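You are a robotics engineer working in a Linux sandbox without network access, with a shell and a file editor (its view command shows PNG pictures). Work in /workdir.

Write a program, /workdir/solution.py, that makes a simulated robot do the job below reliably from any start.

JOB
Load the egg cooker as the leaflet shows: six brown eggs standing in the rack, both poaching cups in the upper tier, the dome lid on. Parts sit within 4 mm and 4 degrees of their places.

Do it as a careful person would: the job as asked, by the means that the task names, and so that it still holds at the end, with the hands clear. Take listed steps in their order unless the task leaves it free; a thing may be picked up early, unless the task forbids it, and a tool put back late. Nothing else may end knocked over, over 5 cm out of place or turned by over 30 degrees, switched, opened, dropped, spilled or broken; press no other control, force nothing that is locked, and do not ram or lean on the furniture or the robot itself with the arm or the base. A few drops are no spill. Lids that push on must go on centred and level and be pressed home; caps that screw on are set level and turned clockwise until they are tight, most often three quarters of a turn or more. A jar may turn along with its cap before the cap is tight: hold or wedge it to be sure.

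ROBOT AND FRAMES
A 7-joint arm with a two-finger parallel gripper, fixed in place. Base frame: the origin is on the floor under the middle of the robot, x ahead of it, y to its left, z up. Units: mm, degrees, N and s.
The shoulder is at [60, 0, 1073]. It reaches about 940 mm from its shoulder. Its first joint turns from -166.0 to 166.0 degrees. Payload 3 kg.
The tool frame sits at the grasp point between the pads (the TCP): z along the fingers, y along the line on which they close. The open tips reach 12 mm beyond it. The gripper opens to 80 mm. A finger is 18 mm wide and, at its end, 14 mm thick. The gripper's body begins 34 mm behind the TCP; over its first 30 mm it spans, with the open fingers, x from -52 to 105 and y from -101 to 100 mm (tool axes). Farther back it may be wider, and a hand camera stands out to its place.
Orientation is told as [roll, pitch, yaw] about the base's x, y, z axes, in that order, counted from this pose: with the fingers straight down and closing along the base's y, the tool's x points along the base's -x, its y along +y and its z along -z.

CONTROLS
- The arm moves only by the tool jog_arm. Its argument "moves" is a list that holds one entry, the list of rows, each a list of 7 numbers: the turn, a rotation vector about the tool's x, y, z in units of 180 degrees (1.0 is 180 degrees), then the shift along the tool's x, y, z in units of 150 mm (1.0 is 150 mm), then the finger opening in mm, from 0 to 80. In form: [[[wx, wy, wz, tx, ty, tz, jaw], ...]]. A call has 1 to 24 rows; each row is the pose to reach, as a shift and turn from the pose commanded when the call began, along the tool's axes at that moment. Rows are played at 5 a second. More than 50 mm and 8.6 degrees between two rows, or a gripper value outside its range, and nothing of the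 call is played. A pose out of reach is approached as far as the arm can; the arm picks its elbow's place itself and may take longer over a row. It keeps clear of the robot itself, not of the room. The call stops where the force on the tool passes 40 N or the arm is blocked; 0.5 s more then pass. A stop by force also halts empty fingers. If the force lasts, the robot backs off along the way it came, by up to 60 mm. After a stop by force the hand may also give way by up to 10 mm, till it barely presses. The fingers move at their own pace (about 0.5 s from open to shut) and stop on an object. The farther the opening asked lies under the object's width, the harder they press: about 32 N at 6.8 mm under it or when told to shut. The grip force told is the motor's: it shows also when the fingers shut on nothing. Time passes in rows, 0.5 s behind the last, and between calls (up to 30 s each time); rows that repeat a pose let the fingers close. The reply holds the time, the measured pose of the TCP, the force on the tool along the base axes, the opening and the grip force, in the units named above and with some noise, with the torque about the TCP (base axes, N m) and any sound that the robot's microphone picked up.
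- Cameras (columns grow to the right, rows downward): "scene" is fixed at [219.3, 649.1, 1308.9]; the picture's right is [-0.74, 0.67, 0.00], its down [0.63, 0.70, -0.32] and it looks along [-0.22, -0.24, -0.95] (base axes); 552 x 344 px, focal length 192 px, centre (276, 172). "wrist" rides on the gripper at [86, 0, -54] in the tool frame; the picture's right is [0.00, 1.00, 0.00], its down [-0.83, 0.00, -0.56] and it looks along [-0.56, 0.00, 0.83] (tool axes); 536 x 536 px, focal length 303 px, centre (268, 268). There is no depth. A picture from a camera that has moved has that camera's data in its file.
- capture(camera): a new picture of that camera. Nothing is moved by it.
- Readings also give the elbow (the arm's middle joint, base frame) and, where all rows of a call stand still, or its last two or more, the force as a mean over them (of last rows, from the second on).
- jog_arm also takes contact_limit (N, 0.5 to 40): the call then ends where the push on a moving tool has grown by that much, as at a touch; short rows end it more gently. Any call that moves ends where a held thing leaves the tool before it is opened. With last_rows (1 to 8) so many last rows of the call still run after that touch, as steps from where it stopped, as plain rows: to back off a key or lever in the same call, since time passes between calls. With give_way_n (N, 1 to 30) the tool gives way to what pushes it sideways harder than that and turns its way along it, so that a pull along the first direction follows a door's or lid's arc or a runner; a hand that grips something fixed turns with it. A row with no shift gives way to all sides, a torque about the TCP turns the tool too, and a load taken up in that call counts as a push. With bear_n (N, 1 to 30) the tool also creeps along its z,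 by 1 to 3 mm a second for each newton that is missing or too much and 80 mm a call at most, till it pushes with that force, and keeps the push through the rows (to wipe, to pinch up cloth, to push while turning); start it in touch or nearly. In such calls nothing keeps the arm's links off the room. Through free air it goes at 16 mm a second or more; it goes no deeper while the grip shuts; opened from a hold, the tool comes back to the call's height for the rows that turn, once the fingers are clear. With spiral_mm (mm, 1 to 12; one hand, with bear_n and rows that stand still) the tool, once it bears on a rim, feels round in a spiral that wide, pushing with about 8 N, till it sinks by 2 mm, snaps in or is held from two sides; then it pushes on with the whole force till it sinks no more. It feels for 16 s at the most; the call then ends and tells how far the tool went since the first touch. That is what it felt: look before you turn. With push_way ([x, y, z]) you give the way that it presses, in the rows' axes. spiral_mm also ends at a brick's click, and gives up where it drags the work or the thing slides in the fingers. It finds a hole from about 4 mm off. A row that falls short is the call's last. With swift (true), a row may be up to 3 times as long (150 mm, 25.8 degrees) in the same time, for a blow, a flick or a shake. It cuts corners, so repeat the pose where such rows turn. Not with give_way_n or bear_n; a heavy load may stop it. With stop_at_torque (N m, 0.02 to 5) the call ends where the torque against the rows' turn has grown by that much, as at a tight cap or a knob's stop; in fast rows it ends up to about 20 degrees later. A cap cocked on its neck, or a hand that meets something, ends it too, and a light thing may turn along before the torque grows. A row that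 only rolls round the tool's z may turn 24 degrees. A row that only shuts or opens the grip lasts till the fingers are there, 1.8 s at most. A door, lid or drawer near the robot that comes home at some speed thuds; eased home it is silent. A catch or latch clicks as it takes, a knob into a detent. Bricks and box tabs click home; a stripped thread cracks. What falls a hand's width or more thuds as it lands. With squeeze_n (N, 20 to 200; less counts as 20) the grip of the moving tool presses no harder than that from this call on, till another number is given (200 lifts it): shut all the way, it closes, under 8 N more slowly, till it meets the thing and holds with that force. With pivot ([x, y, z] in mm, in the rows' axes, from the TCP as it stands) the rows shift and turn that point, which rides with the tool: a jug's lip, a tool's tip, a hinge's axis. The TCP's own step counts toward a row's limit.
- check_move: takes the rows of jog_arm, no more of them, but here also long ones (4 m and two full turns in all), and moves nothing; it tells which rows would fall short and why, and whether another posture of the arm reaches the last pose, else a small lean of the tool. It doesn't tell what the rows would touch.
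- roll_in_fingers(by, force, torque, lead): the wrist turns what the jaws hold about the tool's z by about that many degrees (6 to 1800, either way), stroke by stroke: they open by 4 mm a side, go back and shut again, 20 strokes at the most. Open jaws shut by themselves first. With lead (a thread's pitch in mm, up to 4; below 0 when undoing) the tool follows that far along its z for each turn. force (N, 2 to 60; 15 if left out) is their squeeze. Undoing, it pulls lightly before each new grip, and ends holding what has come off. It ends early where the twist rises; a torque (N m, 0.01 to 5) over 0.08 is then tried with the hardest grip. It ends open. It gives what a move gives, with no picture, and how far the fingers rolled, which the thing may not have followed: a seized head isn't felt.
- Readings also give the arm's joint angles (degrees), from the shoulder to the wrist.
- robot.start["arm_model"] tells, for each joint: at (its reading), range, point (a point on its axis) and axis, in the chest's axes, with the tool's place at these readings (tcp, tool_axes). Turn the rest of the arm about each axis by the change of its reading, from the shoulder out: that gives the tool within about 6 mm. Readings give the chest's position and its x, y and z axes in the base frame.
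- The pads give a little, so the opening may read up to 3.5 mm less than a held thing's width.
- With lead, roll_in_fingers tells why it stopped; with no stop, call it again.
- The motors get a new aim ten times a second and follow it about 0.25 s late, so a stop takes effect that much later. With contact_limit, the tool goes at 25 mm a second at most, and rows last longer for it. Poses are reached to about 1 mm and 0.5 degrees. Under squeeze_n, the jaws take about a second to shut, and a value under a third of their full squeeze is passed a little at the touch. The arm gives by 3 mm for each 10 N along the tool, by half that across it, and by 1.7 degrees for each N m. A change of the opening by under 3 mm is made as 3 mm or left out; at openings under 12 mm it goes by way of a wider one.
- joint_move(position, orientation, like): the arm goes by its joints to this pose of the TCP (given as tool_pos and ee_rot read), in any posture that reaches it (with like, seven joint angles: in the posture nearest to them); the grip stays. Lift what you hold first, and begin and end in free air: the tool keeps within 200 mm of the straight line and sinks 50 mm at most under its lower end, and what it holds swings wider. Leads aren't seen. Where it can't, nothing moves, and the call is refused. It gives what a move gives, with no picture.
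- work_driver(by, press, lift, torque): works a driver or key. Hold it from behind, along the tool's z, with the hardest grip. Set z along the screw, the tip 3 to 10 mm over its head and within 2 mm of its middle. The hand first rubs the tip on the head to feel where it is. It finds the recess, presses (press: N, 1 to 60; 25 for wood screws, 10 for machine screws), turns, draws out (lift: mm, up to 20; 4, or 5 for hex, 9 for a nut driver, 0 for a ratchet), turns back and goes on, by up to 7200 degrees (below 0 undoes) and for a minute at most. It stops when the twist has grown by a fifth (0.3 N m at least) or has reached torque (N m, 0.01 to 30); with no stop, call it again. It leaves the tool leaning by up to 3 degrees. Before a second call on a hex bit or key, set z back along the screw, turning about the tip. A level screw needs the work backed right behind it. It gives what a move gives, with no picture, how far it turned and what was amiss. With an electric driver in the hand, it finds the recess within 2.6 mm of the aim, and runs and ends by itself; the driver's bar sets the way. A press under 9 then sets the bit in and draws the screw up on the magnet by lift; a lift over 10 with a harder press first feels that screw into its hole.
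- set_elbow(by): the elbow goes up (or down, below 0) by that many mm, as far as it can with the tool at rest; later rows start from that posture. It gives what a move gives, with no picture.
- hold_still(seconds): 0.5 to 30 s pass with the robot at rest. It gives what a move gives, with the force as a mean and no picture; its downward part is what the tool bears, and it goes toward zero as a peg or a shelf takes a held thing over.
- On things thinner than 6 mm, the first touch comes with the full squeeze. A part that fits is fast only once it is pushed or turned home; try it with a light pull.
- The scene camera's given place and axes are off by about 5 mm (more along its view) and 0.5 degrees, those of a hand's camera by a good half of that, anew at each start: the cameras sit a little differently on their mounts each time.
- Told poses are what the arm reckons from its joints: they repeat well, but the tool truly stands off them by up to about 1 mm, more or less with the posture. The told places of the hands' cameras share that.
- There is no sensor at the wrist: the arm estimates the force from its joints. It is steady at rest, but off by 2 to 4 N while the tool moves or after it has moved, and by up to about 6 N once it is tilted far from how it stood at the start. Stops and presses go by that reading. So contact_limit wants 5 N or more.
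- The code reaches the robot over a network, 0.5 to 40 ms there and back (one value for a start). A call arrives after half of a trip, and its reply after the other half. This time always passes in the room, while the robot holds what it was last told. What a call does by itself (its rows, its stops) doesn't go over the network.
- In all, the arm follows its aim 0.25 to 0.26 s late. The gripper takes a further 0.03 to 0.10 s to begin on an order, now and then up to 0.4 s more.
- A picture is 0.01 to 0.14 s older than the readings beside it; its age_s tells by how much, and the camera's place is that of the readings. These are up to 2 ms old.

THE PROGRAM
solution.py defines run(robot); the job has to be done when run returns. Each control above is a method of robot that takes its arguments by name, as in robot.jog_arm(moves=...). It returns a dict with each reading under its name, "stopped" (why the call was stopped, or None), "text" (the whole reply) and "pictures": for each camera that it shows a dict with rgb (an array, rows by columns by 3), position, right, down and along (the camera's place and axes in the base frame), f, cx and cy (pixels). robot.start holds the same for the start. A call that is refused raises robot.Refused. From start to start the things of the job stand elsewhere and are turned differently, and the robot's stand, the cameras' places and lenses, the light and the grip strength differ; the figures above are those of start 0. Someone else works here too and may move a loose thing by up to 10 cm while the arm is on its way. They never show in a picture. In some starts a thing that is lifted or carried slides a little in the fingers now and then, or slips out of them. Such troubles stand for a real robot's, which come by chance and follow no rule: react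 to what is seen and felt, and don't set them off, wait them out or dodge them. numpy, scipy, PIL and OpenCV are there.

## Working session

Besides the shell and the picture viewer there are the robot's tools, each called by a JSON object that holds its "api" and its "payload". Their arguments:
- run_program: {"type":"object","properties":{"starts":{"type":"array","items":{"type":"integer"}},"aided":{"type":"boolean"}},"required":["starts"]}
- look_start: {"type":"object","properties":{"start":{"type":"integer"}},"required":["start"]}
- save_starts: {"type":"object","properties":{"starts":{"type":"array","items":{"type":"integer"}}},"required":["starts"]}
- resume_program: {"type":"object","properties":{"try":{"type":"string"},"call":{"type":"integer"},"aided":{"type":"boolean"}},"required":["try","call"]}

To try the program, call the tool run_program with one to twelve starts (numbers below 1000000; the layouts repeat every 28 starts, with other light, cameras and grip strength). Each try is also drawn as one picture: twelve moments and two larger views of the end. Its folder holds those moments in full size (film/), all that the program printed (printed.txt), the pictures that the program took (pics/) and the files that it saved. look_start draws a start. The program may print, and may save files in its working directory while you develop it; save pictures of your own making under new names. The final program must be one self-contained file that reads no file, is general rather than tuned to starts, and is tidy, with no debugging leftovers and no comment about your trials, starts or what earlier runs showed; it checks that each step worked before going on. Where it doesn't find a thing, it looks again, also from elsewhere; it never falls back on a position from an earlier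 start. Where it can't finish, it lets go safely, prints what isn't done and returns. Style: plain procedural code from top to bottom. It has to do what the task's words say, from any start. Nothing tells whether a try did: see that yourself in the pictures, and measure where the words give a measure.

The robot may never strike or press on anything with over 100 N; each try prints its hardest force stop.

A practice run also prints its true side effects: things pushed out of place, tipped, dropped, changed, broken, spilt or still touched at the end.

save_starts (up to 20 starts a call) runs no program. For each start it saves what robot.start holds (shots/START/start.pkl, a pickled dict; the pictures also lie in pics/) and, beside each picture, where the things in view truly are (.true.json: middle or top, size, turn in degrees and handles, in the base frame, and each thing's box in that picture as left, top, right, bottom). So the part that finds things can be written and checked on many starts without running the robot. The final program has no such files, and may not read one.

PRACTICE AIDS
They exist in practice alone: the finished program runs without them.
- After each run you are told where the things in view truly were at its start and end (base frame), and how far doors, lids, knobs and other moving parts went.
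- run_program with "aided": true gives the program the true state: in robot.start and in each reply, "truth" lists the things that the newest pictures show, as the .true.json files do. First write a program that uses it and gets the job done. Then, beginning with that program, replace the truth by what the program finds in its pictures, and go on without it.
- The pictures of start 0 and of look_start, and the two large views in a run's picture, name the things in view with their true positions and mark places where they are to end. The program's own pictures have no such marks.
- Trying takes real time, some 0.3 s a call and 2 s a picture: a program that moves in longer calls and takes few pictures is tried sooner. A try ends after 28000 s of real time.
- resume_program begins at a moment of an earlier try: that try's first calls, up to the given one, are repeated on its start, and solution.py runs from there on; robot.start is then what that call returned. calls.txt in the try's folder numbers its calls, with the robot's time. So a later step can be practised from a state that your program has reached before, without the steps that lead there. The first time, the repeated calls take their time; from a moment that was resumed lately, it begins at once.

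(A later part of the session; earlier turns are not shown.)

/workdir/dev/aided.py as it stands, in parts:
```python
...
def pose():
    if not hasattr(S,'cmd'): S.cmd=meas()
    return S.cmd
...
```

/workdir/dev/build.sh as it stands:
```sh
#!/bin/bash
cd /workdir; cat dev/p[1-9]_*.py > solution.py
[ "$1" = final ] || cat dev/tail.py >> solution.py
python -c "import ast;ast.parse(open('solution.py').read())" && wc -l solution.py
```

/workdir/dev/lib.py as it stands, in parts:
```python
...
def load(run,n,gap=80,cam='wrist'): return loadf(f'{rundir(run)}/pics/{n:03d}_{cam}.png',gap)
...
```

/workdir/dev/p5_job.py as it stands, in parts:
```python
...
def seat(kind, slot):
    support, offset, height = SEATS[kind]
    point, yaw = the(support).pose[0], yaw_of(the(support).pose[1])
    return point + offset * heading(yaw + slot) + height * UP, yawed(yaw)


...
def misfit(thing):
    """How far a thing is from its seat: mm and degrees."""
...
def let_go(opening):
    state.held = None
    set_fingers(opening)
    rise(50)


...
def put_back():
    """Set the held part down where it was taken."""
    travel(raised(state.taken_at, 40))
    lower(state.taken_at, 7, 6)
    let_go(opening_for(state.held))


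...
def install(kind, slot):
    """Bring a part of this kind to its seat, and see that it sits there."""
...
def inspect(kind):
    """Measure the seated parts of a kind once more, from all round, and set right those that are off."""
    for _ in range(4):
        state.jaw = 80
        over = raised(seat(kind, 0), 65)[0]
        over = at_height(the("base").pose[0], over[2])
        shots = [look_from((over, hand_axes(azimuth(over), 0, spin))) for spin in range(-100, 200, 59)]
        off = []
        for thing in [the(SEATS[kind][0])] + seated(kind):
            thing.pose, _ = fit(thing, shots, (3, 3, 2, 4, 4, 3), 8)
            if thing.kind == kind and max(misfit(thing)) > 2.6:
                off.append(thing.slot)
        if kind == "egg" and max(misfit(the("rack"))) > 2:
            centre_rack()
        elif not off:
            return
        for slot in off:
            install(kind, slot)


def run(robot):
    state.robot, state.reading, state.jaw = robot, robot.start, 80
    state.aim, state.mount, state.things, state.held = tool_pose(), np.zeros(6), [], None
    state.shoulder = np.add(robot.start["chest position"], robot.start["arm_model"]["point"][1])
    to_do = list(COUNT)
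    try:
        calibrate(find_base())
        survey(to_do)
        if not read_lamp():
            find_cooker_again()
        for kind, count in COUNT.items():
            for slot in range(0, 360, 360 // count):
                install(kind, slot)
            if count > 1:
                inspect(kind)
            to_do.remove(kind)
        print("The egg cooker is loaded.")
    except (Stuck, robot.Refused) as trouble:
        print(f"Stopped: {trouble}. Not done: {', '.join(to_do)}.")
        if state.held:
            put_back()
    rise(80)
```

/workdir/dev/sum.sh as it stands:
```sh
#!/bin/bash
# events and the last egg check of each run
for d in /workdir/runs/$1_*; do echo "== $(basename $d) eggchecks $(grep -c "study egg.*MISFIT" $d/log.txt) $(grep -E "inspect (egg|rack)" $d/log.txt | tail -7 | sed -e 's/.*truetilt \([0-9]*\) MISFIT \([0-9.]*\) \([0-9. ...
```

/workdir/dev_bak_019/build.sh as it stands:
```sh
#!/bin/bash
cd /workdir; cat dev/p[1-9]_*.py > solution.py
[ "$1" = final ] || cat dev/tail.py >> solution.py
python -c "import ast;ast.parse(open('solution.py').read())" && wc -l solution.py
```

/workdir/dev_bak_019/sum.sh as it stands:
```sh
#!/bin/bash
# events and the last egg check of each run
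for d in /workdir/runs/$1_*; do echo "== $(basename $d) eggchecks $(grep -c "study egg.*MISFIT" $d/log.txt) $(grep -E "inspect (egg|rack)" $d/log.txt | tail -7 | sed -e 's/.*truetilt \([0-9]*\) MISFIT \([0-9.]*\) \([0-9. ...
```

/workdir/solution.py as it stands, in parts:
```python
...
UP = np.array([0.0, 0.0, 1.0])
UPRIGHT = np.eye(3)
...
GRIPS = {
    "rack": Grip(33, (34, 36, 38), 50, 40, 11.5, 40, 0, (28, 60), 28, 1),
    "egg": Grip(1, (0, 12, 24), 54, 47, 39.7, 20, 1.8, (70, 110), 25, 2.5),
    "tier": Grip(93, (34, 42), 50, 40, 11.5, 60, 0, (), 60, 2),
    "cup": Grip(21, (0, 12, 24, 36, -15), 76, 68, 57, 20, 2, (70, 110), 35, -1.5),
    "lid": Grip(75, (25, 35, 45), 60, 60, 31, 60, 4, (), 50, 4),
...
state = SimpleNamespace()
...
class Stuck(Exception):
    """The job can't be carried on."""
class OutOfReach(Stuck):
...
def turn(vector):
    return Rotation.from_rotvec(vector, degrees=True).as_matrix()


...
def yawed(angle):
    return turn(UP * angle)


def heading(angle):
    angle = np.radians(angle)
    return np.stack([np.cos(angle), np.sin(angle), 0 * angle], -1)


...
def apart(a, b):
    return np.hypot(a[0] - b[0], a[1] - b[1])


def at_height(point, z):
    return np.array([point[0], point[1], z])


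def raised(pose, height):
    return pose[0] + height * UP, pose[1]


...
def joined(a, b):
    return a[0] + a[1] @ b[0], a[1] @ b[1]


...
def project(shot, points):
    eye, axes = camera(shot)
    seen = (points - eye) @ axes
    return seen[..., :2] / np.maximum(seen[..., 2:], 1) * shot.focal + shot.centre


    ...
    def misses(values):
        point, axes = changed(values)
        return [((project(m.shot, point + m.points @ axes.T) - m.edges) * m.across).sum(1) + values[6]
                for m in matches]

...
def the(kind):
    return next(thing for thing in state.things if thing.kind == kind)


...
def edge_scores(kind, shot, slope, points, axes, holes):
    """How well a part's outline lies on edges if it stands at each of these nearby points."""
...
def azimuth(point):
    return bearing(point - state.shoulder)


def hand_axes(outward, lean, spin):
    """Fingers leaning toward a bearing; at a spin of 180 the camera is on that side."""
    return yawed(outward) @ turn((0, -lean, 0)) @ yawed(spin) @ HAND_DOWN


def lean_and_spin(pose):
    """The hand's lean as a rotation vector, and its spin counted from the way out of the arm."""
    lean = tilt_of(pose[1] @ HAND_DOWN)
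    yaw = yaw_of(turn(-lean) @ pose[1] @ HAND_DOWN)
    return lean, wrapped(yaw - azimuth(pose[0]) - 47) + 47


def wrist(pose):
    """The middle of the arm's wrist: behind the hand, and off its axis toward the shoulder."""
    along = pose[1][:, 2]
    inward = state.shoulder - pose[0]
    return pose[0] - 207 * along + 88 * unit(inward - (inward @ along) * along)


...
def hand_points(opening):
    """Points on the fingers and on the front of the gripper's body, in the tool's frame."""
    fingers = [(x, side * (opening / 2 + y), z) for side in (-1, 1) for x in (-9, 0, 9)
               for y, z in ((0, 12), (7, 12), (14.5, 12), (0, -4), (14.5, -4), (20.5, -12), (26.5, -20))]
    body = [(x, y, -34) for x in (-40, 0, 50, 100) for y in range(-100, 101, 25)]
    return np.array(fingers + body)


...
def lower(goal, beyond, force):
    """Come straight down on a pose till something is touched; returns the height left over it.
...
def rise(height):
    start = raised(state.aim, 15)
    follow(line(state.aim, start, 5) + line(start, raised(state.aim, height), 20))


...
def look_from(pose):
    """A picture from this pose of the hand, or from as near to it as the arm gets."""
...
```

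```bash
cd /workdir; python - <<'E'
p='dev/p5_job.py'; s=open(p).read()
def rep(a,b):
    global s
    assert s.count(a)==1,(a,s.count(a))
    s=s.replace(a,b)
rep('''    """Measure the seated parts of a kind once more, from all round, and set right those that are off."""
    for _ in range(4):
        state.jaw = 80
        over = raised(seat(kind, 0), 65)[0]
        over = at_height(the("base").pose[0], over[2])
        shots = [look_from((over, hand_axes(azimuth(over), 0, spin))) for spin in range(-100, 200, 59)]
''','''    """Measure the seated parts of a kind from all round, and set right those that are off."""
    for limit in (2.6, 2.6, 2.6, 3.2, 4, 4):
        state.jaw = 80
        over = at_height(the("base").pose[0], seat(kind, 0)[0][2] + 65)
        shots = [look_from((over, hand_axes(azimuth(over), 0, spin)))
                 for spin in range(-100, 200, 59)]
''')
rep('max(misfit(thing)) > 2.6:','max(misfit(thing)) > limit:')
rep('max(misfit(the("rack"))) > 2:','max(misfit(the("rack"))) > limit - 0.6:')
rep('''        for slot in off:
            install(kind, slot)

''','''        for slot in off:
            install(kind, slot)
    raise Stuck(f"the {kind}s don't sit as they should")


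def give_up():
    """Let go of the held part where it was taken or, failing that, on what is under the hand."""
    opening = GRIPS[state.held.kind].wide
    try:
        put_back()
    except Slipped:
        let_go(opening)
    except Stuck:
        state.held = None
        lower((at_height(state.aim[0], state.table + 15), state.aim[1]), 0, 6)
        let_go(opening)

''')
rep('''        if state.held:
            put_back()
    rise(80)''','''        if state.held:
            give_up()
    rise(80)''')
open(p,'w').write(s)
E
dev/build.sh final; awk 'length>100{print NR": "length": "$0}' solution.py; python -m pyflakes solution.py 2>&1 | head; tail -c 200 solution.py | cat -A | tail -4
```

```text
1172 solution.py
282: 102:             covered |= (share > 0) & (share < depth) & (radius > inner - 0.5) & (radius < outer + 1.5)
313: 102: def fit(thing, shots, slack=(10, 10, 5, 2, 2, 5), reach=6, pose=None, frame=UPRIGHT, calibrate=False):
318: 101:     Returns the pose and the share of the outline in view that lies on an edge, in the worst picture.
332: 102:         return [((project(m.shot, point + m.points @ axes.T) - m.edges) * m.across).sum(1) + values[6]
343: 102:     shares = [(np.abs(miss) < 1).sum() / max(m.shown, 25) for m, miss in zip(matches, misses(change))]
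408: 112:         poses.append((point, max(turns, key=lambda a: edge_scores(kind, shot, slope, point[None], a, True)[0])))
555: 105:     return wrist(pose) - 75 * UP + [a * ahead + b * left for a in (-45, 0, 45) for b in (-45, 0, 45, 90)]
559: 101:     return np.linalg.norm(wrist(pose) - state.shoulder) < 714 and -105 < lean_and_spin(pose)[1] < 200
565: 105:                for y, z in ((0, 12), (7, 12), (14.5, 12), (0, -4), (14.5, -4), (20.5, -12), (26.5, -20))]
632: 103:             corners[1:1] = [raised(pose, level - pose[0][2]) for pose in corners if pose[0][2] < level]
741: 103:     for swing, lean, spin in ((20, 34, 180), (-24, 34, 180), (0, 34, 180), (20, 10, 90), (-24, 10, 90),
743: 101:         point = at_height(state.shoulder + yawed(swing) @ (base - state.shoulder), state.table + 290)
744: 103:         shot = look_from((point - 30 * heading(azimuth(point)), hand_axes(azimuth(point), lean, spin)))
816: 102:     """Find the cooker's place and yaw after it was moved; once the tier is on, that is what shows."""
860: 103:     """How far each point of the hand and the wrist in this pose stays from the rings and the table."""
938: 102:     """Measure a thing from several sides and stay over it. Returns the hold, or None if it's gone."""
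983: 103:     starts = [joined(tool, joined((np.zeros(3), turn((0, swing, 0))), state.grip)) for swing in swings]
1065: 101:     options = [(rack.pose[0] + 42 * UP, hand_axes(outward, 0, 180)) for outward in range(0, 360, 10)]
python3.13: No module named pyflakes
        print(f"Stopped: {trouble}. Not done: {', '.join(to_do)}.")$
        if state.held:$
            give_up()$
    rise(80)$
```

```bash
cd /workdir; python - <<'E'
import glob
files={p:open(p).read() for p in glob.glob('dev/p[1-9]_*.py')}
def rep(a,b):
    hits=[p for p,s in files.items() if a in s]
    assert len(hits)==1 and files[hits[0]].count(a)==1,(a,hits)
    files[hits[0]]=files[hits[0]].replace(a,b)
rep('''            covered |= (share > 0) & (share < depth) & (radius > inner - 0.5) & (radius < outer + 1.5)
''','''            on_ring = (radius > inner - 0.5) & (radius < outer + 1.5)
            covered |= on_ring & (share > 0) & (share < depth)
''')
rep('''def fit(thing, shots, slack=(10, 10, 5, 2, 2, 5), reach=6, pose=None, frame=UPRIGHT, calibrate=False):''',
'''def fit(thing, shots, slack, reach=6, pose=None, frame=UPRIGHT, calibrate=False):''')
rep('''    Returns the pose and the share of the outline in view that lies on an edge, in the worst picture.''',
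'''    Returns the pose and, for the worst picture, the share of the outline that lies on an edge.''')
rep('''        return [((project(m.shot, point + m.points @ axes.T) - m.edges) * m.across).sum(1) + values[6]
                for m in matches]''','''        return [((project(m.shot, point + m.points @ axes.T) - m.edges) * m.across).sum(1)
                + values[6] for m in matches]''')
rep('''    shares = [(np.abs(miss) < 1).sum() / max(m.shown, 25) for m, miss in zip(matches, misses(change))]''',
'''    shares = [(np.abs(miss) < 1).sum() / max(m.shown, 25)
              for m, miss in zip(matches, misses(change))]''')
rep('''        poses.append((point, max(turns, key=lambda a: edge_scores(kind, shot, slope, point[None], a, True)[0])))''',
'''        marks = [edge_scores(kind, shot, slope, point[None], axes, True)[0] for axes in turns]
        poses.append((point, turns[np.argmax(marks)]))''')
rep('''    return wrist(pose) - 75 * UP + [a * ahead + b * left for a in (-45, 0, 45) for b in (-45, 0, 45, 90)]''',
'''    spread = [a * ahead + b * left for a in (-45, 0, 45) for b in (-45, 0, 45, 90)]
    return wrist(pose) - 75 * UP + spread''')
rep('''    return np.linalg.norm(wrist(pose) - state.shoulder) < 714 and -105 < lean_and_spin(pose)[1] < 200''',
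'''    stretch = np.linalg.norm(wrist(pose) - state.shoulder)
    return stretch < 714 and -105 < lean_and_spin(pose)[1] < 200''')
rep('''    fingers = [(x, side * (opening / 2 + y), z) for side in (-1, 1) for x in (-9, 0, 9)
               for y, z in ((0, 12), (7, 12), (14.5, 12), (0, -4), (14.5, -4), (20.5, -12), (26.5, -20))]''',
'''    section = ((0, 12), (7, 12), (14.5, 12), (0, -4), (14.5, -4), (20.5, -12), (26.5, -20))
    fingers = [(x, side * (opening / 2 + y), z)
               for side in (-1, 1) for x in (-9, 0, 9) for y, z in section]''')
rep('''            corners[1:1] = [raised(pose, level - pose[0][2]) for pose in corners if pose[0][2] < level]''',
'''            corners[1:1] = [(at_height(point, level), axes)
                            for point, axes in corners if point[2] < level]''')
rep('''    for swing, lean, spin in ((20, 34, 180), (-24, 34, 180), (0, 34, 180), (20, 10, 90), (-24, 10, 90),
                              (-24, 0, -90), (20, 0, -90), (0, 0, 0), (0, 0, 180)):
        point = at_height(state.shoulder + yawed(swing) @ (base - state.shoulder), state.table + 290)
        shot = look_from((point - 30 * heading(azimuth(point)), hand_axes(azimuth(point), lean, spin)))
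''','''    for swing, lean, spin in ((20, 34, 180), (-24, 34, 180), (0, 34, 180), (20, 10, 90),
                              (-24, 10, 90), (-24, 0, -90), (20, 0, -90), (0, 0, 0), (0, 0, 180)):
        outward = azimuth(base) + swing
        point = state.shoulder + (apart(base, state.shoulder) - 30) * heading(outward)
        shot = look_from((at_height(point, state.table + 290), hand_axes(outward, lean, spin)))
''')
rep('''"""Find the cooker's place and yaw after it was moved; once the tier is on, that is what shows."""''',
'''"""Find the cooker's place and yaw after it was moved: by the tier, once that is on."""''')
rep('''"""How far each point of the hand and the wrist in this pose stays from the rings and the table."""''',
'''"""How far each point of the hand and the wrist stays from the rings and the table."""''')
rep('''"""Measure a thing from several sides and stay over it. Returns the hold, or None if it's gone."""''',
'''"""Measure a thing from several sides and stay over it. Returns the hold; None if it's gone."""''')
rep('''    starts = [joined(tool, joined((np.zeros(3), turn((0, swing, 0))), state.grip)) for swing in swings]''',
'''    starts = [joined((tool[0], tool[1] @ turn((0, swing, 0))), state.grip) for swing in swings]''')
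rep('''    options = [(rack.pose[0] + 42 * UP, hand_axes(outward, 0, 180)) for outward in range(0, 360, 10)]''',
'''    options = [(rack.pose[0] + 42 * UP, hand_axes(angle, 0, 180)) for angle in range(0, 360, 10)]''')
for p,s in files.items(): open(p,'w').write(s)
E
dev/build.sh final; awk 'length>100{print NR": "length": "$0}' solution.py; grep -n "fit(" solution.py | grep -v "def \|misfit" | cut -c1-140
python - <<'E'
import ast,re
s=open('/workdir/solution.py').read(); t=ast.parse(s)
names=[n.name for n in t.body if isinstance(n,(ast.FunctionDef,ast.ClassDef))]+[x.id for n in t.body if isinstance(n,ast.Assign) for x in n.targets if isinstance(x,ast.Name)]+[a.asname or a.name for n in t.body if isinstance(n,(ast.Import,ast.ImportFrom)) for a in n.names]
used=[n.id for n in ast.walk(t) if isinstance(n,ast.Name) and isinstance(n.ctx,ast.Load)]
print("unused:",[n for n in names if n not in used])
E
dev/build.sh
```

```text
1180 solution.py
434:            found.append(fit(new_thing(kind, pose), [shot], slack))
462:        best = max(best, fit(thing, shots, slack, reach, pose, frame), key=lambda result: result[1])
478:                    pose, share = fit(thing, shots, (15, 15, 15, 10, 10, 10), 20, pose)
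499:                    result = fit(new_thing("base", pose), [shot], (30, 30, 30, 0.3, 0.3, 1))
728:        rough, _ = fit(base, [far] + shots, slack, 25, calibrate=True)
729:        pose, share = fit(base, [far] + shots, slack, 25, rough, calibrate=True)
799:    pose, share = fit(thing, [shot], (3, 3, 0.02, 0.01, 0.01, 1), 6)
813:        if fit(the("base"), [shot], (0.5, 0.5, 0.02, 0.01, 0.01, 1), 3)[1] < SURE["base"] - 0.2:
831:            if fit(part, [shot], (3, 3, 0.02, 0.01, 0.01, 1))[1] > SURE[part.kind]:
834:                pose, share = fit(part, shots, (5, 5, 0.02, 0.01, 0.01, 2), 8)
937:        pose, share = fit(thing, [shot], (3, 3, 2, 3, 3, 3), 10)
963:        pose, share = best_fit(thing, shots, starts, (8, 8, 8, 4, 4, 5), 12)
993:    pose, share = best_fit(thing, [shot], starts, slack, 12, yawed(bearing(tool[1][:, 1]) - 90))
1134:            thing.pose, _ = fit(thing, shots, (3, 3, 2, 4, 4, 3), 8)
unused: ['run']
1255 solution.py
```

{"api": "run_program", "payload": {"starts": [80,81,82,83,84,85,86,87,88,89,90,91], "aided": true}}

```text
start 80: the program ran to its end; ended at 903 s after 481 calls; force stops 0; side effects: none; picture: runs/036_start80/film.png
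truly, at the start (base frame, mm): egg cooker base middle [376.0, 583.0, 770.0], turned -48.0 degrees; egg rack middle [279.0, 857.0, 773.0], turned -28.0 degrees; brown egg middle [89.0, 729.0, 783.0], turned -41.0 degrees; brown egg middle [137.0, 689.0, 783.0], turned -41.0 degrees; brown egg middle [184.0, 649.0, 783.0], turned -41.0 degrees; brown egg middle [129.0, 776.0, 783.0], turned -41.0 degrees; brown egg middle [177.0, 736.0, 783.0], turned -41.0 degrees; brown egg middle [224.0, 696.0, 783.0], turned -41.0 degrees; upper tier middle [500.0, 373.0, 801.0], turned -27.0 degrees; poaching cup middle [591.0, 239.0, 762.0], turned -47.0 degrees; poaching cup middle [664.0, 307.0, 762.0], turned -47.0 degrees; dome lid middle [652.0, 515.0, 789.0], turned -47.0 degrees; black cutting board middle [614.0, 404.0, 744.0], turned -47.0 degrees
truly, at the end (base frame, mm): egg cooker base middle [376.0, 583.0, 770.0], turned -48.0 degrees; egg rack middle [376.0, 584.0, 809.0], turned -49.0 degrees; brown egg middle [427.0, 594.0, 807.0], turned 148.0 degrees; upper tier middle [376.0, 583.0, 845.0], turned -48.0 degrees; poaching cup middle [406.0, 550.0, 860.0], turned 13.0 degrees; poaching cup middle [347.0, 616.0, 860.0], turned 13.0 degrees; dome lid middle [376.0, 584.0, 903.0], turned -26.0 degrees; pink egg holder middle [157.0, 713.0, 756.0], turned -40.0 degrees; grey cutting board middle [221.0, 789.0, 744.0], turned -40.0 degrees; black cutting board middle [614.0, 404.0, 744.0], turned -47.0 degrees
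The egg cooker is loaded.

start 81: the program ran to its end; ended at 775 s after 405 calls; force stops 0; side effects: none; picture: runs/036_start81/film.png
truly, at the start (base frame, mm): egg cooker base middle [360.0, 590.0, 770.0], turned -48.0 degrees; egg rack middle [272.0, 847.0, 773.0], turned -32.0 degrees; brown egg middle [75.0, 730.0, 783.0], turned -44.0 degrees; brown egg middle [120.0, 687.0, 783.0], turned -44.0 degrees; brown egg middle [165.0, 645.0, 783.0], turned -44.0 degrees; brown egg middle [118.0, 775.0, 783.0], turned -44.0 degrees; brown egg middle [163.0, 732.0, 783.0], turned -44.0 degrees; brown egg middle [207.0, 689.0, 783.0], turned -44.0 degrees; upper tier middle [514.0, 369.0, 801.0], turned -24.0 degrees; poaching cup middle [611.0, 239.0, 762.0], turned -44.0 degrees; poaching cup middle [681.0, 311.0, 762.0], turned -44.0 degrees; dome lid middle [660.0, 518.0, 789.0], turned -44.0 degrees; black cutting board middle [627.0, 406.0, 744.0], turned -44.0 degrees
truly, at the end (base frame, mm): egg cooker base middle [360.0, 591.0, 770.0], turned -48.0 degrees; egg rack middle [361.0, 592.0, 809.0], turned -48.0 degrees; upper tier middle [360.0, 591.0, 845.0], turned -48.0 degrees; poaching cup middle [389.0, 559.0, 860.0], turned 16.0 degrees; poaching cup middle [331.0, 624.0, 860.0], turned 16.0 degrees; dome lid middle [360.0, 591.0, 903.0], turned -20.0 degrees; pink egg holder middle [141.0, 710.0, 756.0], turned -44.0 degrees; grey cutting board middle [210.0, 782.0, 744.0], turned -44.0 degrees
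The egg cooker is loaded.

start 82: the program ran to its end; ended at 851 s after 456 calls; force stops 0; side effects: none; picture: runs/036_start82/film.png
truly, at the start (base frame, mm): egg cooker base middle [389.0, 598.0, 770.0], turned -51.0 degrees; egg rack middle [271.0, 853.0, 773.0], turned -28.0 degrees; brown egg middle [81.0, 724.0, 783.0], turned -41.0 degrees; brown egg middle [129.0, 684.0, 783.0], turned -41.0 degrees; brown egg middle [177.0, 645.0, 783.0], turned -41.0 degrees; brown egg middle [121.0, 772.0, 783.0], turned -41.0 degrees; brown egg middle [169.0, 732.0, 783.0], turned -41.0 degrees; brown egg middle [216.0, 692.0, 783.0], turned -41.0 degrees; upper tier middle [507.0, 373.0, 801.0], turned -23.0 degrees; poaching cup middle [606.0, 245.0, 762.0], turned -43.0 degrees; poaching cup middle [675.0, 318.0, 762.0], turned -43.0 degrees; dome lid middle [650.0, 525.0, 789.0], turned -43.0 degrees
truly, at the end (base frame, mm): egg cooker base middle [389.0, 598.0, 770.0], turned -51.0 degrees; egg rack middle [389.0, 599.0, 809.0], turned -51.0 degrees; upper tier middle [389.0, 598.0, 845.0], turned -51.0 degrees; poaching cup middle [417.0, 564.0, 860.0], turned 14.0 degrees; poaching cup middle [362.0, 632.0, 860.0], turned 14.0 degrees; dome lid middle [390.0, 597.0, 903.0], turned -22.0 degrees; pink egg holder middle [149.0, 708.0, 756.0], turned -40.0 degrees; grey cutting board middle [213.0, 784.0, 744.0], turned -40.0 degrees; black cutting board middle [619.0, 412.0, 744.0], turned -43.0 degrees; egg cooker leaflet middle [652.0, 867.0, 873.0], turned -47.0 degrees
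The egg cooker is loaded.

start 83: the program ran to its end; ended at 932 s after 503 calls; force stops 0; side effects: none; picture: runs/036_start83/film.png
truly, at the start (base frame, mm): egg cooker base middle [385.0, 612.0, 770.0], turned -45.0 degrees; egg rack middle [280.0, 847.0, 773.0], turned -30.0 degrees; brown egg middle [86.0, 725.0, 783.0], turned -42.0 degrees; brown egg middle [133.0, 683.0, 783.0], turned -43.0 degrees; brown egg middle [179.0, 642.0, 783.0], turned -43.0 degrees; brown egg middle [128.0, 771.0, 783.0], turned -43.0 degrees; brown egg middle [174.0, 729.0, 783.0], turned -43.0 degrees; brown egg middle [220.0, 688.0, 783.0], turned -42.0 degrees; upper tier middle [475.0, 389.0, 801.0], turned -28.0 degrees; poaching cup middle [564.0, 253.0, 762.0], turned -48.0 degrees; poaching cup middle [638.0, 321.0, 762.0], turned -48.0 degrees; dome lid middle [629.0, 528.0, 789.0], turned -48.0 degrees; black cutting board middle [590.0, 418.0, 744.0], turned -48.0 degrees; pink egg holder middle [153.0, 706.0, 756.0], turned -42.0 degrees
truly, at the end (base frame, mm): egg cooker base middle [347.0, 547.0, 770.0], turned -44.0 degrees; egg rack middle [348.0, 548.0, 809.0], turned -45.0 degrees; upper tier middle [347.0, 548.0, 845.0], turned -44.0 degrees; poaching cup middle [316.0, 579.0, 860.0], turned 16.0 degrees; poaching cup middle [379.0, 518.0, 860.0], turned 13.0 degrees; dome lid middle [348.0, 548.0, 903.0], turned -26.0 degrees; pink egg holder middle [152.0, 707.0, 756.0], turned -42.0 degrees; grey cutting board middle [220.0, 780.0, 744.0], turned -42.0 degrees; black cutting board middle [590.0, 418.0, 744.0], turned -48.0 degrees
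The egg cooker is loaded.

start 84: the program ran to its end; ended at 935 s after 492 calls; force stops 0; side effects: none; picture: runs/036_start84/film.png
truly, at the start (base frame, mm): egg cooker base middle [404.0, 612.0, 770.0], turned -44.0 degrees; egg rack middle [274.0, 855.0, 773.0], turned -28.0 degrees; brown egg middle [85.0, 726.0, 783.0], turned -41.0 degrees; brown egg middle [132.0, 686.0, 783.0], turned -41.0 degrees; brown egg middle [180.0, 646.0, 783.0], turned -41.0 degrees; brown egg middle [124.0, 773.0, 783.0], turned -41.0 degrees; brown egg middle [172.0, 733.0, 783.0], turned -41.0 degrees; brown egg middle [219.0, 694.0, 783.0], turned -41.0 degrees; upper tier middle [497.0, 385.0, 801.0], turned -27.0 degrees; poaching cup middle [588.0, 252.0, 762.0], turned -47.0 degrees; poaching cup middle [661.0, 320.0, 762.0], turned -47.0 degrees; dome lid middle [648.0, 528.0, 789.0], turned -47.0 degrees; black cutting board middle [611.0, 417.0, 744.0], turned -47.0 degrees
truly, at the end (base frame, mm): egg cooker base middle [404.0, 612.0, 770.0], turned -44.0 degrees; egg rack middle [405.0, 613.0, 809.0], turned -45.0 degrees; upper tier middle [405.0, 613.0, 845.0], turned -45.0 degrees; poaching cup middle [436.0, 583.0, 860.0], turned -3.0 degrees; poaching cup middle [373.0, 644.0, 860.0], turned 7.0 degrees; dome lid middle [406.0, 614.0, 903.0], turned -25.0 degrees; grey cutting board middle [216.0, 786.0, 744.0], turned -40.0 degrees; pink egg holder middle [152.0, 710.0, 756.0], turned -40.0 degrees; black cutting board middle [611.0, 417.0, 744.0], turned -47.0 degrees; egg cooker leaflet middle [683.0, 862.0, 873.0], turned -42.0 degrees
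The egg cooker is loaded.

start 85: the program ran to its end; ended at 731 s after 391 calls; force stops 0; side effects: none; picture: runs/036_start85/film.png
truly, at the start (base frame, mm): egg cooker base middle [361.0, 582.0, 770.0], turned -42.0 degrees; egg rack middle [283.0, 850.0, 773.0], turned -34.0 degrees; brown egg middle [81.0, 742.0, 783.0], turned -47.0 degrees; brown egg middle [124.0, 697.0, 783.0], turned -47.0 degrees; brown egg middle [167.0, 653.0, 783.0], turned -47.0 degrees; brown egg middle [126.0, 785.0, 783.0], turned -47.0 degrees; brown egg middle [169.0, 740.0, 783.0], turned -47.0 degrees; brown egg middle [212.0, 696.0, 783.0], turned -47.0 degrees; upper tier middle [485.0, 383.0, 801.0], turned -28.0 degrees; poaching cup middle [574.0, 247.0, 762.0], turned -48.0 degrees; poaching cup middle [648.0, 314.0, 762.0], turned -48.0 degrees; dome lid middle [640.0, 522.0, 789.0], turned -48.0 degrees; pink egg holder middle [146.0, 719.0, 756.0], turned -46.0 degrees; grey cutting board middle [218.0, 788.0, 744.0], turned -46.0 degrees
truly, at the end (base frame, mm): egg cooker base middle [361.0, 582.0, 770.0], turned -42.0 degrees; egg rack middle [361.0, 584.0, 809.0], turned -42.0 degrees; upper tier middle [360.0, 583.0, 845.0], turned -42.0 degrees; poaching cup middle [393.0, 554.0, 860.0], turned 18.0 degrees; poaching cup middle [327.0, 612.0, 860.0], turned 15.0 degrees; dome lid middle [361.0, 583.0, 903.0], turned -26.0 degrees; pink egg holder middle [147.0, 719.0, 756.0], turned -46.0 degrees; grey cutting board middle [218.0, 788.0, 744.0], turned -46.0 degrees; black cutting board middle [600.0, 412.0, 744.0], turned -48.0 degrees
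The egg cooker is loaded.

start 86: the program ran to its end; ended at 745 s after 391 calls; force stops 0; side effects: none; picture: runs/036_start86/film.png
truly, at the start (base frame, mm): egg cooker base middle [408.0, 613.0, 770.0], turned -38.0 degrees; egg rack middle [274.0, 834.0, 773.0], turned -35.0 degrees; brown egg middle [71.0, 728.0, 783.0], turned -47.0 degrees; brown egg middle [114.0, 683.0, 783.0], turned -48.0 degrees; brown egg middle [156.0, 637.0, 783.0], turned -48.0 degrees; brown egg middle [116.0, 770.0, 783.0], turned -47.0 degrees; brown egg middle [159.0, 725.0, 783.0], turned -47.0 degrees; brown egg middle [201.0, 680.0, 783.0], turned -47.0 degrees; upper tier middle [510.0, 365.0, 801.0], turned -22.0 degrees; poaching cup middle [612.0, 239.0, 762.0], turned -42.0 degrees; poaching cup middle [679.0, 313.0, 762.0], turned -42.0 degrees; dome lid middle [650.0, 519.0, 789.0], turned -42.0 degrees
truly, at the end (base frame, mm): egg cooker base middle [408.0, 613.0, 770.0], turned -38.0 degrees; egg rack middle [409.0, 615.0, 809.0], turned -38.0 degrees; upper tier middle [409.0, 614.0, 845.0], turned -39.0 degrees; poaching cup middle [443.0, 586.0, 860.0], turned 27.0 degrees; poaching cup middle [374.0, 641.0, 860.0], turned 26.0 degrees; dome lid middle [408.0, 614.0, 903.0], turned -18.0 degrees; grey cutting board middle [209.0, 772.0, 744.0], turned -47.0 degrees; egg cooker leaflet middle [558.0, 920.0, 873.0], turned -40.0 degrees; pink egg holder middle [136.0, 706.0, 756.0], turned -46.0 degrees; black cutting board middle [621.0, 406.0, 744.0], turned -42.0 degrees
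The egg cooker is loaded.

start 87: the program ran to its end; ended at 790 s after 416 calls; force stops 0; side effects: none; picture: runs/036_start87/film.png
truly, at the start (base frame, mm): egg cooker base middle [378.0, 590.0, 770.0], turned -44.0 degrees; egg rack middle [297.0, 855.0, 773.0], turned -34.0 degrees; brown egg middle [95.0, 747.0, 783.0], turned -47.0 degrees; brown egg middle [138.0, 702.0, 783.0], turned -47.0 degrees; brown egg middle [181.0, 657.0, 783.0], turned -47.0 degrees; brown egg middle [140.0, 790.0, 783.0], turned -47.0 degrees; brown egg middle [183.0, 745.0, 783.0], turned -47.0 degrees; brown egg middle [226.0, 700.0, 783.0], turned -47.0 degrees; upper tier middle [508.0, 357.0, 801.0], turned -19.0 degrees; poaching cup middle [618.0, 237.0, 762.0], turned -39.0 degrees; poaching cup middle [680.0, 315.0, 762.0], turned -39.0 degrees; dome lid middle [638.0, 519.0, 789.0], turned -39.0 degrees; pink egg holder middle [161.0, 723.0, 756.0], turned -46.0 degrees; grey cutting board middle [233.0, 792.0, 744.0], turned -46.0 degrees
truly, at the end (base frame, mm): egg cooker base middle [378.0, 590.0, 770.0], turned -44.0 degrees; egg rack middle [379.0, 591.0, 809.0], turned -45.0 degrees; upper tier middle [378.0, 590.0, 845.0], turned -44.0 degrees; poaching cup middle [410.0, 560.0, 860.0], turned 25.0 degrees; poaching cup middle [347.0, 621.0, 860.0], turned 19.0 degrees; dome lid middle [378.0, 590.0, 903.0], turned -17.0 degrees; pink egg holder middle [161.0, 725.0, 756.0], turned -46.0 degrees; grey cutting board middle [233.0, 792.0, 744.0], turned -46.0 degrees; black cutting board middle [617.0, 404.0, 744.0], turned -39.0 degrees
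The egg cooker is loaded.

start 88: the program ran to its end; ended at 743 s after 397 calls; force stops 0; side effects: none; picture: runs/036_start88/film.png
truly, at the start (base frame, mm): egg cooker base middle [385.0, 612.0, 770.0], turned -45.0 degrees; egg rack middle [277.0, 855.0, 773.0], turned -28.0 degrees; brown egg middle [87.0, 726.0, 783.0], turned -41.0 degrees; brown egg middle [135.0, 687.0, 783.0], turned -41.0 degrees; brown egg middle [182.0, 647.0, 783.0], turned -41.0 degrees; brown egg middle [127.0, 774.0, 783.0], turned -41.0 degrees; brown egg middle [175.0, 734.0, 783.0], turned -41.0 degrees; brown egg middle [222.0, 694.0, 783.0], turned -41.0 degrees; upper tier middle [491.0, 390.0, 801.0], turned -25.0 degrees; poaching cup middle [587.0, 260.0, 762.0], turned -45.0 degrees; poaching cup middle [657.0, 331.0, 762.0], turned -45.0 degrees; dome lid middle [637.0, 539.0, 789.0], turned -45.0 degrees
truly, at the end (base frame, mm): egg cooker base middle [385.0, 612.0, 770.0], turned -45.0 degrees; egg rack middle [386.0, 613.0, 809.0], turned -45.0 degrees; brown egg middle [399.0, 663.0, 807.0], turned -70.0 degrees; upper tier middle [386.0, 612.0, 845.0], turned -45.0 degrees; poaching cup middle [417.0, 581.0, 860.0], turned 18.0 degrees; poaching cup middle [355.0, 643.0, 860.0], turned 8.0 degrees; dome lid middle [386.0, 612.0, 903.0], turned -24.0 degrees; pink egg holder middle [155.0, 712.0, 756.0], turned -39.0 degrees; grey cutting board middle [219.0, 787.0, 744.0], turned -40.0 degrees; egg cooker leaflet middle [640.0, 863.0, 873.0], turned -43.0 degrees; black cutting board middle [604.0, 427.0, 744.0], turned -45.0 degrees
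The egg cooker is loaded.

start 89: the program ran to its end; ended at 801 s after 418 calls; force stops 0; side effects: none; picture: runs/036_start89/film.png
truly, at the start (base frame, mm): egg cooker base middle [385.0, 612.0, 770.0], turned -45.0 degrees; egg rack middle [286.0, 845.0, 773.0], turned -39.0 degrees; brown egg middle [76.0, 754.0, 783.0], turned -51.0 degrees; brown egg middle [115.0, 706.0, 783.0], turned -52.0 degrees; brown egg middle [154.0, 658.0, 783.0], turned -52.0 degrees; brown egg middle [124.0, 793.0, 783.0], turned -52.0 degrees; brown egg middle [163.0, 745.0, 783.0], turned -51.0 degrees; brown egg middle [202.0, 697.0, 783.0], turned -51.0 degrees; upper tier middle [482.0, 397.0, 801.0], turned -28.0 degrees; poaching cup middle [570.0, 261.0, 762.0], turned -48.0 degrees; poaching cup middle [645.0, 327.0, 762.0], turned -48.0 degrees; dome lid middle [638.0, 535.0, 789.0], turned -48.0 degrees; pink egg holder middle [139.0, 725.0, 756.0], turned -51.0 degrees; grey cutting board middle [217.0, 788.0, 744.0], turned -51.0 degrees
truly, at the end (base frame, mm): egg cooker base middle [385.0, 612.0, 770.0], turned -45.0 degrees; egg rack middle [386.0, 613.0, 809.0], turned -46.0 degrees; upper tier middle [386.0, 612.0, 845.0], turned -45.0 degrees; poaching cup middle [417.0, 581.0, 860.0], turned 17.0 degrees; poaching cup middle [355.0, 643.0, 860.0], turned 4.0 degrees; dome lid middle [386.0, 613.0, 903.0], turned -25.0 degrees; grey cutting board middle [217.0, 788.0, 744.0], turned -51.0 degrees; pink egg holder middle [139.0, 725.0, 756.0], turned -51.0 degrees; black cutting board middle [597.0, 426.0, 744.0], turned -48.0 degrees; egg cooker leaflet middle [674.0, 854.0, 873.0], turned -45.0 degrees
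The egg cooker is loaded.

start 90: the program ran to its end; ended at 754 s after 387 calls; force stops 0; side effects: none; picture: runs/036_start90/film.png
truly, at the start (base frame, mm): egg cooker base middle [349.0, 583.0, 770.0], turned -42.0 degrees; egg rack middle [276.0, 846.0, 773.0], turned -36.0 degrees; brown egg middle [71.0, 744.0, 783.0], turned -48.0 degrees; brown egg middle [112.0, 698.0, 783.0], turned -49.0 degrees; brown egg middle [154.0, 652.0, 783.0], turned -49.0 degrees; brown egg middle [116.0, 785.0, 783.0], turned -48.0 degrees; brown egg middle [158.0, 740.0, 783.0], turned -48.0 degrees; brown egg middle [200.0, 694.0, 783.0], turned -48.0 degrees; upper tier middle [483.0, 382.0, 801.0], turned -28.0 degrees; poaching cup middle [570.0, 246.0, 762.0], turned -48.0 degrees; poaching cup middle [645.0, 312.0, 762.0], turned -48.0 degrees; dome lid middle [638.0, 520.0, 789.0], turned -48.0 degrees
truly, at the end (base frame, mm): egg cooker base middle [349.0, 583.0, 770.0], turned -42.0 degrees; egg rack middle [350.0, 584.0, 809.0], turned -42.0 degrees; brown egg middle [361.0, 635.0, 807.0], turned -76.0 degrees; upper tier middle [349.0, 583.0, 845.0], turned -42.0 degrees; poaching cup middle [382.0, 554.0, 860.0], turned 17.0 degrees; poaching cup middle [317.0, 612.0, 860.0], turned 13.0 degrees; dome lid middle [349.0, 584.0, 903.0], turned -25.0 degrees; pink egg holder middle [135.0, 719.0, 756.0], turned -48.0 degrees; grey cutting board middle [209.0, 786.0, 744.0], turned -48.0 degrees; black cutting board middle [598.0, 410.0, 744.0], turned -48.0 degrees
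The egg cooker is loaded.

start 91: the program ran to its end; ended at 756 s after 388 calls; force stops 0; side effects: none; picture: runs/036_start91/film.png
truly, at the start (base frame, mm): egg cooker base middle [361.0, 585.0, 770.0], turned -34.0 degrees; egg rack middle [260.0, 859.0, 773.0], turned -31.0 degrees; brown egg middle [65.0, 739.0, 783.0], turned -43.0 degrees; brown egg middle [111.0, 697.0, 783.0], turned -43.0 degrees; brown egg middle [156.0, 655.0, 783.0], turned -43.0 degrees; brown egg middle [107.0, 785.0, 783.0], turned -43.0 degrees; brown egg middle [153.0, 743.0, 783.0], turned -43.0 degrees; brown egg middle [198.0, 701.0, 783.0], turned -43.0 degrees; upper tier middle [516.0, 349.0, 801.0], turned -23.0 degrees; poaching cup middle [616.0, 222.0, 762.0], turned -43.0 degrees; poaching cup middle [685.0, 295.0, 762.0], turned -43.0 degrees; dome lid middle [658.0, 501.0, 789.0], turned -43.0 degrees
truly, at the end (base frame, mm): egg cooker base middle [361.0, 585.0, 770.0], turned -34.0 degrees; egg rack middle [362.0, 586.0, 809.0], turned -34.0 degrees; upper tier middle [361.0, 586.0, 845.0], turned -34.0 degrees; poaching cup middle [397.0, 561.0, 860.0], turned 37.0 degrees; poaching cup middle [325.0, 610.0, 860.0], turned 28.0 degrees; dome lid middle [361.0, 586.0, 903.0], turned -20.0 degrees; pink egg holder middle [132.0, 721.0, 756.0], turned -42.0 degrees; grey cutting board middle [199.0, 793.0, 744.0], turned -43.0 degrees; egg cooker leaflet middle [547.0, 920.0, 873.0], turned -51.0 degrees
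The egg cooker is loaded.
```

```bash
cd /workdir; dev/sum.sh 036
```

```text
== 036_start80 eggchecks 9 0(1.2,0.8) 2(0.2,1.8) 1(0.1,2.0) 2(0.3,1.2) 2(0.5,1.6) 2(0.4,0.6) 0(0.2,1.0)  The egg cooker is loaded.
== 036_start81 eggchecks 6 0(1.3,0.5) 2(0.5,2.1) 2(0.2,1.7) 2(0.2,2.3) 1(0.2,1.2) 1(0.2,1.5) 2(0.4,1.5)  The egg cooker is loaded.
 726.4 #105 MOVED? dome lid [614.0, 453.0, 789.0] -44.0 0 80
== 036_start82 eggchecks 8 0(1.4,0.3) 2(0.5,2.2) 1(0.2,1.0) 1(0.5,0.2) 1(0.2,1.6) 2(0.3,1.9) 2(0.4,1.2)  The egg cooker is loaded.
== 036_start83 eggchecks 9 0(1.5,1.0) 0(0.2,1.3) 2(0.3,2.1) 1(0.2,0.3) 2(0.3,1.2) 0(0.2,0.8) 2(0.4,2.0)  The egg cooker is loaded.
  14.7 #2 MOVED? egg cooker base [363.0, 574.0, 770.0] -44.0 0 44
  16.8 #3 MOVED? egg cooker base [347.0, 547.0, 770.0] -44.0 0 31
== 036_start84 eggchecks 8 0(1.5,0.6) 1(0.5,0.4) 1(0.5,1.4) 1(0.6,0.8) 1(0.1,1.1) 2(0.5,1.5) 1(0.3,0.6)  The egg cooker is loaded.
 771.2 #108 STOP stopped in row 10: the held thing left the tool; the commanded pose is now the measured one [528.2, 382.4, 951.9] 23.7 [0.4, -0.6, 0.5]
 771.2 #108 GAP cup 57.4 -> 23.7 from [588. 252. 810.] to [528.2, 382.4, 951.9] taken [588. 252. 770.]
 771.2 #108 SOUND ['heard: thud']
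 774.1 #108 SLIPPED in put [528.2, 382.4, 951.9] 23.7
 783.5 #109 MOVED? poaching cup [549.0, 339.0, 762.0] -42.0 0 95
 792.0 #111 HUNT cup True [548.1 333.7 748.7] yaw 0.0 tilt(1.6 10.8) ERR (-0.5 -2.6 0.9) yaw - truetilt 0 share 0.71 [([549.0, 339.0, 762.0], 0), ([373.0, 644.0, 860.0], 0)]
 820.0 #113 FEEL upturned False
== 036_start85 eggchecks 6 0(1.5,0.2) 1(0.4,0.2) 1(0.3,1.2) 1(0.2,1.3) 2(0.3,2.2) 1(0.2,1.4) 1(0.3,0.6)  The egg cooker is loaded.
== 036_start86 eggchecks 6 0(1.6,0.2) 1(0.1,1.6) 2(0.2,2.2) 1(0.3,1.3) 2(0.4,1.6) 1(0.0,0.1) 2(0.2,1.5)  The egg cooker is loaded.
 695.0 #103 MOVED? dome lid [662.0, 457.0, 789.0] -42.0 0 63
== 036_start87 eggchecks 6 0(0.9,0.7) 1(0.3,1.0) 2(0.6,1.6) 1(0.4,0.4) 2(0.4,1.7) 3(0.4,2.5) 2(0.5,1.5)  The egg cooker is loaded.
 105.0 #15 PULL RACK
== 036_start88 eggchecks 6 0(1.8,0.2) 2(0.5,1.8) 1(0.3,1.0) 2(0.1,1.5) 2(0.1,2.0) 2(0.3,0.9) 1(0.1,1.1)  The egg cooker is loaded.
== 036_start89 eggchecks 7 0(1.6,1.1) 1(0.2,0.4) 1(0.2,1.4) 2(0.4,1.3) 2(0.3,1.3) 1(0.2,1.3) 1(0.1,0.6)  The egg cooker is loaded.
== 036_start90 eggchecks 6 0(1.7,0.4) 2(0.2,1.4) 0(0.1,0.4) 0(0.1,1.1) 1(0.2,0.5) 2(0.3,1.8) 2(0.3,1.3)  The egg cooker is loaded.
== 036_start91 eggchecks 6 0(1.0,0.4) 1(0.2,1.3) 1(0.1,1.1) 1(0.3,0.5) 1(0.3,0.8) 1(0.1,0.9) 2(0.2,1.6)  The egg cooker is loaded.
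 577.5 #82 MOVED? poaching cup [704.0, 344.0, 762.0] -43.0 0 53
```

```bash
cd /workdir; grep -h "study rack\|lower" runs/035_start66/log.txt | head -4 | cut -c1-220; grep -h "study rack\|lower" runs/035_start68/log.txt | head -4 | cut -c1-220; cat dev/lib.py | head -40
for d in runs/027_* runs/028_* runs/036_*; do python - "$d" <<'E'
import sys,pickle
r=pickle.load(open(sys.argv[1]+'/rec.pkl','rb'))
last={}
first={}
for x in r:
    for t in x['truth']:
        last[t['name']]=t['yaw']; first.setdefault(t['name'],t['yaw'])
print(sys.argv[1][-7:], 'base',last['egg cooker base'],'rack',first['egg rack'],'->',last['egg rack'],'tier',first['upper tier'],'->',last['upper tier'])
E
done
```

```text
  82.2 #14 study rack 0 (75, 34) [268.0 851.7 747.9] yaw 26.0 tilt(0.3 -0.1) ERR (0.1 0.6 0.4) yaw -0.0 truetilt 0 share 0.99 
  87.6 #14   lower 0.9 [0.3 0.  0.9] [2.5, 2.5, 2.6] spin 179 wrist [223. 668. 903.] j5 -29 elbow [ 162.  309. 1050.]
 101.2 #16   lower 0.2 [0.8 0.3 0.2] [1.8, 0.8, 1.5] spin 141 wrist [295. 496. 960.] j5 -35 elbow [ 133.  272. 1239.]
 114.1 #18 study rack 0 (60, 34) [414.6 620.9 784.2] yaw -28.1 tilt(0.1 -0.1) ERR (0.6 -0.1 0.7) yaw -0.1 truetilt 0 share 0.76 MISFIT 1.2 0.3
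  84.5 #14 study rack 0 (75, 36) [270.5 858.4 748.2] yaw 27.5 tilt(0.1 -0.1) ERR (1.6 0.3 0.7) yaw -0.5 truetilt 0 share 0.98 
  89.9 #14   lower 0.1 [-0.2 -0.1  0.1] [-0.9, -1.1, 2.2] spin 179 wrist [224. 671. 897.] j5 -29 elbow [ 158.  309. 1033.]
 103.4 #16   lower 0.3 [-0.   0.6  0.3] [-1.1, -1.2, 1.2] spin 142 wrist [282. 462. 956.] j5 -39 elbow [ 107.  270. 1251.]
 116.6 #18 study rack 0 (60, 34) [404.2 590.1 784.4] yaw -25.5 tilt(-0.2 -0.0) ERR (1.1 0.1 0.9) yaw -0.5 truetilt 0 share 0.83 MISFIT 0.6 0.2
import glob, json, re, ast, os, pickle, time
for f in sorted(glob.glob('/workdir/dev/p[1-9]_*.py')): exec(compile(open(f).read(),f,'exec'))
np.set_printoptions(suppress=True,linewidth=170)
state.mount=np.zeros(6); state.things=[]; state.held=None
def rundir(run): return glob.glob(f'/workdir/runs/{run}*')[0]
def toolpose(d):
    R=np.array([d['right'],d['down'],d['along']]).T@CAMERA_AXES.T; return np.array(d['position'])-R@CAMERA_PLACE,R
def loadf(f,gap=80):
    d=json.load(open(f[:-4]+'.json')); d['rgb']=cv2.imread(f)[:,:,::-1].copy()
    s=make_shot(d,toolpose(d),gap) if 'wrist' in f else make_shot(d); s.raw=d['rgb']; s.n=os.path.basename(f)[:3]; return s
def load(run,n,gap=80,cam='wrist'): return loadf(f'{rundir(run)}/pics/{n:03d}_{cam}.png',gap)
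def nums(run): return sorted(int(os.path.basename(f).split('_')[0]) for f in glob.glob(rundir(run)+'/pics/*_wrist.png'))
def P(x,y,z,a=0): return np.array([x,y,z],float),yawed(a)
def fmt(r):
    p,s=r if np.ndim(r[1])==0 else (r,0)
    if p is None: return 'None'
    t=p[1][:,2]
    return '[%.1f %.1f %.1f] yaw %.1f tilt (%.1f %.1f) share %.2f'%(*p[0],yaw_of(p[1]),np.degrees(np.arcsin(t[0])),np.degrees(np.arcsin(t[1])),s)
def draw(shot,items,sc=1.5):
    im=cv2.resize(shot.raw[:,:,::-1],None,fx=sc,fy=sc,interpolation=cv2.INTER_CUBIC)
    cl=cv2.resize(shot.clear,im.shape[1::-1]); im[cv2.Canny(cl*255,10,20)>0]=(255,0,255)
    for th,pose in items:
        if isinstance(th,str): th=new_thing(th,pose)
        m=match_edges(th,pose,shot,2); pts,_=outline(th.kind,pose,camera(shot)[0]); w=pose[0]+pts@pose[1].T; h=hidden(th,shot,w)
        for u,hh in zip(project(shot,w),h): cv2.circle(im,tuple(int(x) for x in np.clip((u+.5)*sc,-9,3000)),1,(255,80,0) if hh else (0,0,255),-1)
        u=project(shot,pose[0]+m.points@pose[1].T); ok=np.abs(((u-m.edges)*m.across).sum(1))<1
        for q in u[ok]: cv2.circle(im,tuple(int(x) for x in (q+.5)*sc),1,(0,255,0),-1)
    cv2.putText(im,str(shot.n),(5,18),0,.6,(0,255,255),2)
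    return im
def sheet(ims,cols,out='/workdir/dev/m.png'):
    h=max(i.shape[0] for i in ims);w=max(i.shape[1] for i in ims)
    ims=[cv2.copyMakeBorder(i,0,h-i.shape[0],0,w-i.shape[1],0) for i in ims]
    while len(ims)%cols: ims.append(np.zeros_like(ims[0]))
    cv2.imwrite(out,np.vstack([np.hstack(ims[i:i+cols]) for i in range(0,len(ims),cols)]))

_cache={}
def recs(run):
    if run not in _cache: _cache[run]=pickle.load(open(rundir(run)+'/rec.pkl','rb')),[n for n in nums(run) if n>0]
    return _cache[run][0]
def shot_of(run,k):
start54 base -51.0 rack -28.0 -> -51.0 tier -23.0 -> -51.0
start55 base -45.0 rack -30.0 -> -45.0 tier -28.0 -> -45.0
start56 base -44.0 rack -28.0 -> -45.0 tier -27.0 -> -44.0
start57 base -42.0 rack -34.0 -> -42.0 tier -28.0 -> -42.0
start58 base -38.0 rack -35.0 -> -39.0 tier -22.0 -> -39.0
start59 base -44.0 rack -34.0 -> -44.0 tier -19.0 -> -44.0
start60 base -45.0 rack -28.0 -> -45.0 tier -25.0 -> -45.0
start61 base -45.0 rack -39.0 -> -45.0 tier -28.0 -> -45.0
start62 base -42.0 rack -36.0 -> -43.0 tier -28.0 -> -43.0
start63 base -34.0 rack -31.0 -> -35.0 tier -23.0 -> -35.0
start64 base -44.0 rack -27.0 -> -45.0 tier -24.0 -> -44.0
start65 base -42.0 rack -35.0 -> -42.0 tier -22.0 -> -42.0
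start66 base -28.0 rack -34.0 -> -88.0 tier -25.0 -> -28.0
start67 base -42.0 rack -37.0 -> -42.0 tier -24.0 -> -42.0
start68 base -26.0 rack -32.0 -> -86.0 tier -28.0 -> -26.0
start69 base -57.0 rack -35.0 -> -58.0 tier -28.0 -> -58.0
start70 base -50.0 rack -34.0 -> -50.0 tier -28.0 -> -50.0
start71 base -55.0 rack -32.0 -> -55.0 tier -28.0 -> -55.0
start72 base -50.0 rack -30.0 -> -50.0 tier -24.0 -> -49.0
start73 base -50.0 rack -32.0 -> -51.0 tier -24.0 -> -50.0
start74 base -44.0 rack -33.0 -> -45.0 tier -30.0 -> -44.0
start75 base -37.0 rack -32.0 -> -38.0 tier -27.0 -> -37.0
start76 base -44.0 rack -36.0 -> -45.0 tier -21.0 -> -44.0
start77 base -47.0 rack -34.0 -> -47.0 tier -27.0 -> -47.0
start80 base -48.0 rack -28.0 -> -49.0 tier -27.0 -> -48.0
start81 base -48.0 rack -32.0 -> -48.0 tier -24.0 -> -48.0
start82 base -51.0 rack -28.0 -> -51.0 tier -23.0 -> -51.0
start83 base -44.0 rack -30.0 -> -45.0 tier -28.0 -> -44.0
start84 base -44.0 rack -28.0 -> -45.0 tier -27.0 -> -45.0
start85 base -42.0 rack -34.0 -> -42.0 tier -28.0 -> -42.0
start86 base -38.0 rack -35.0 -> -38.0 tier -22.0 -> -39.0
start87 base -44.0 rack -34.0 -> -45.0 tier -19.0 -> -44.0
start88 base -45.0 rack -28.0 -> -45.0 tier -25.0 -> -45.0
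start89 base -45.0 rack -39.0 -> -46.0 tier -28.0 -> -45.0
start90 base -42.0 rack -36.0 -> -42.0 tier -28.0 -> -42.0
start91 base -34.0 rack -31.0 -> -34.0 tier -23.0 -> -34.0
```

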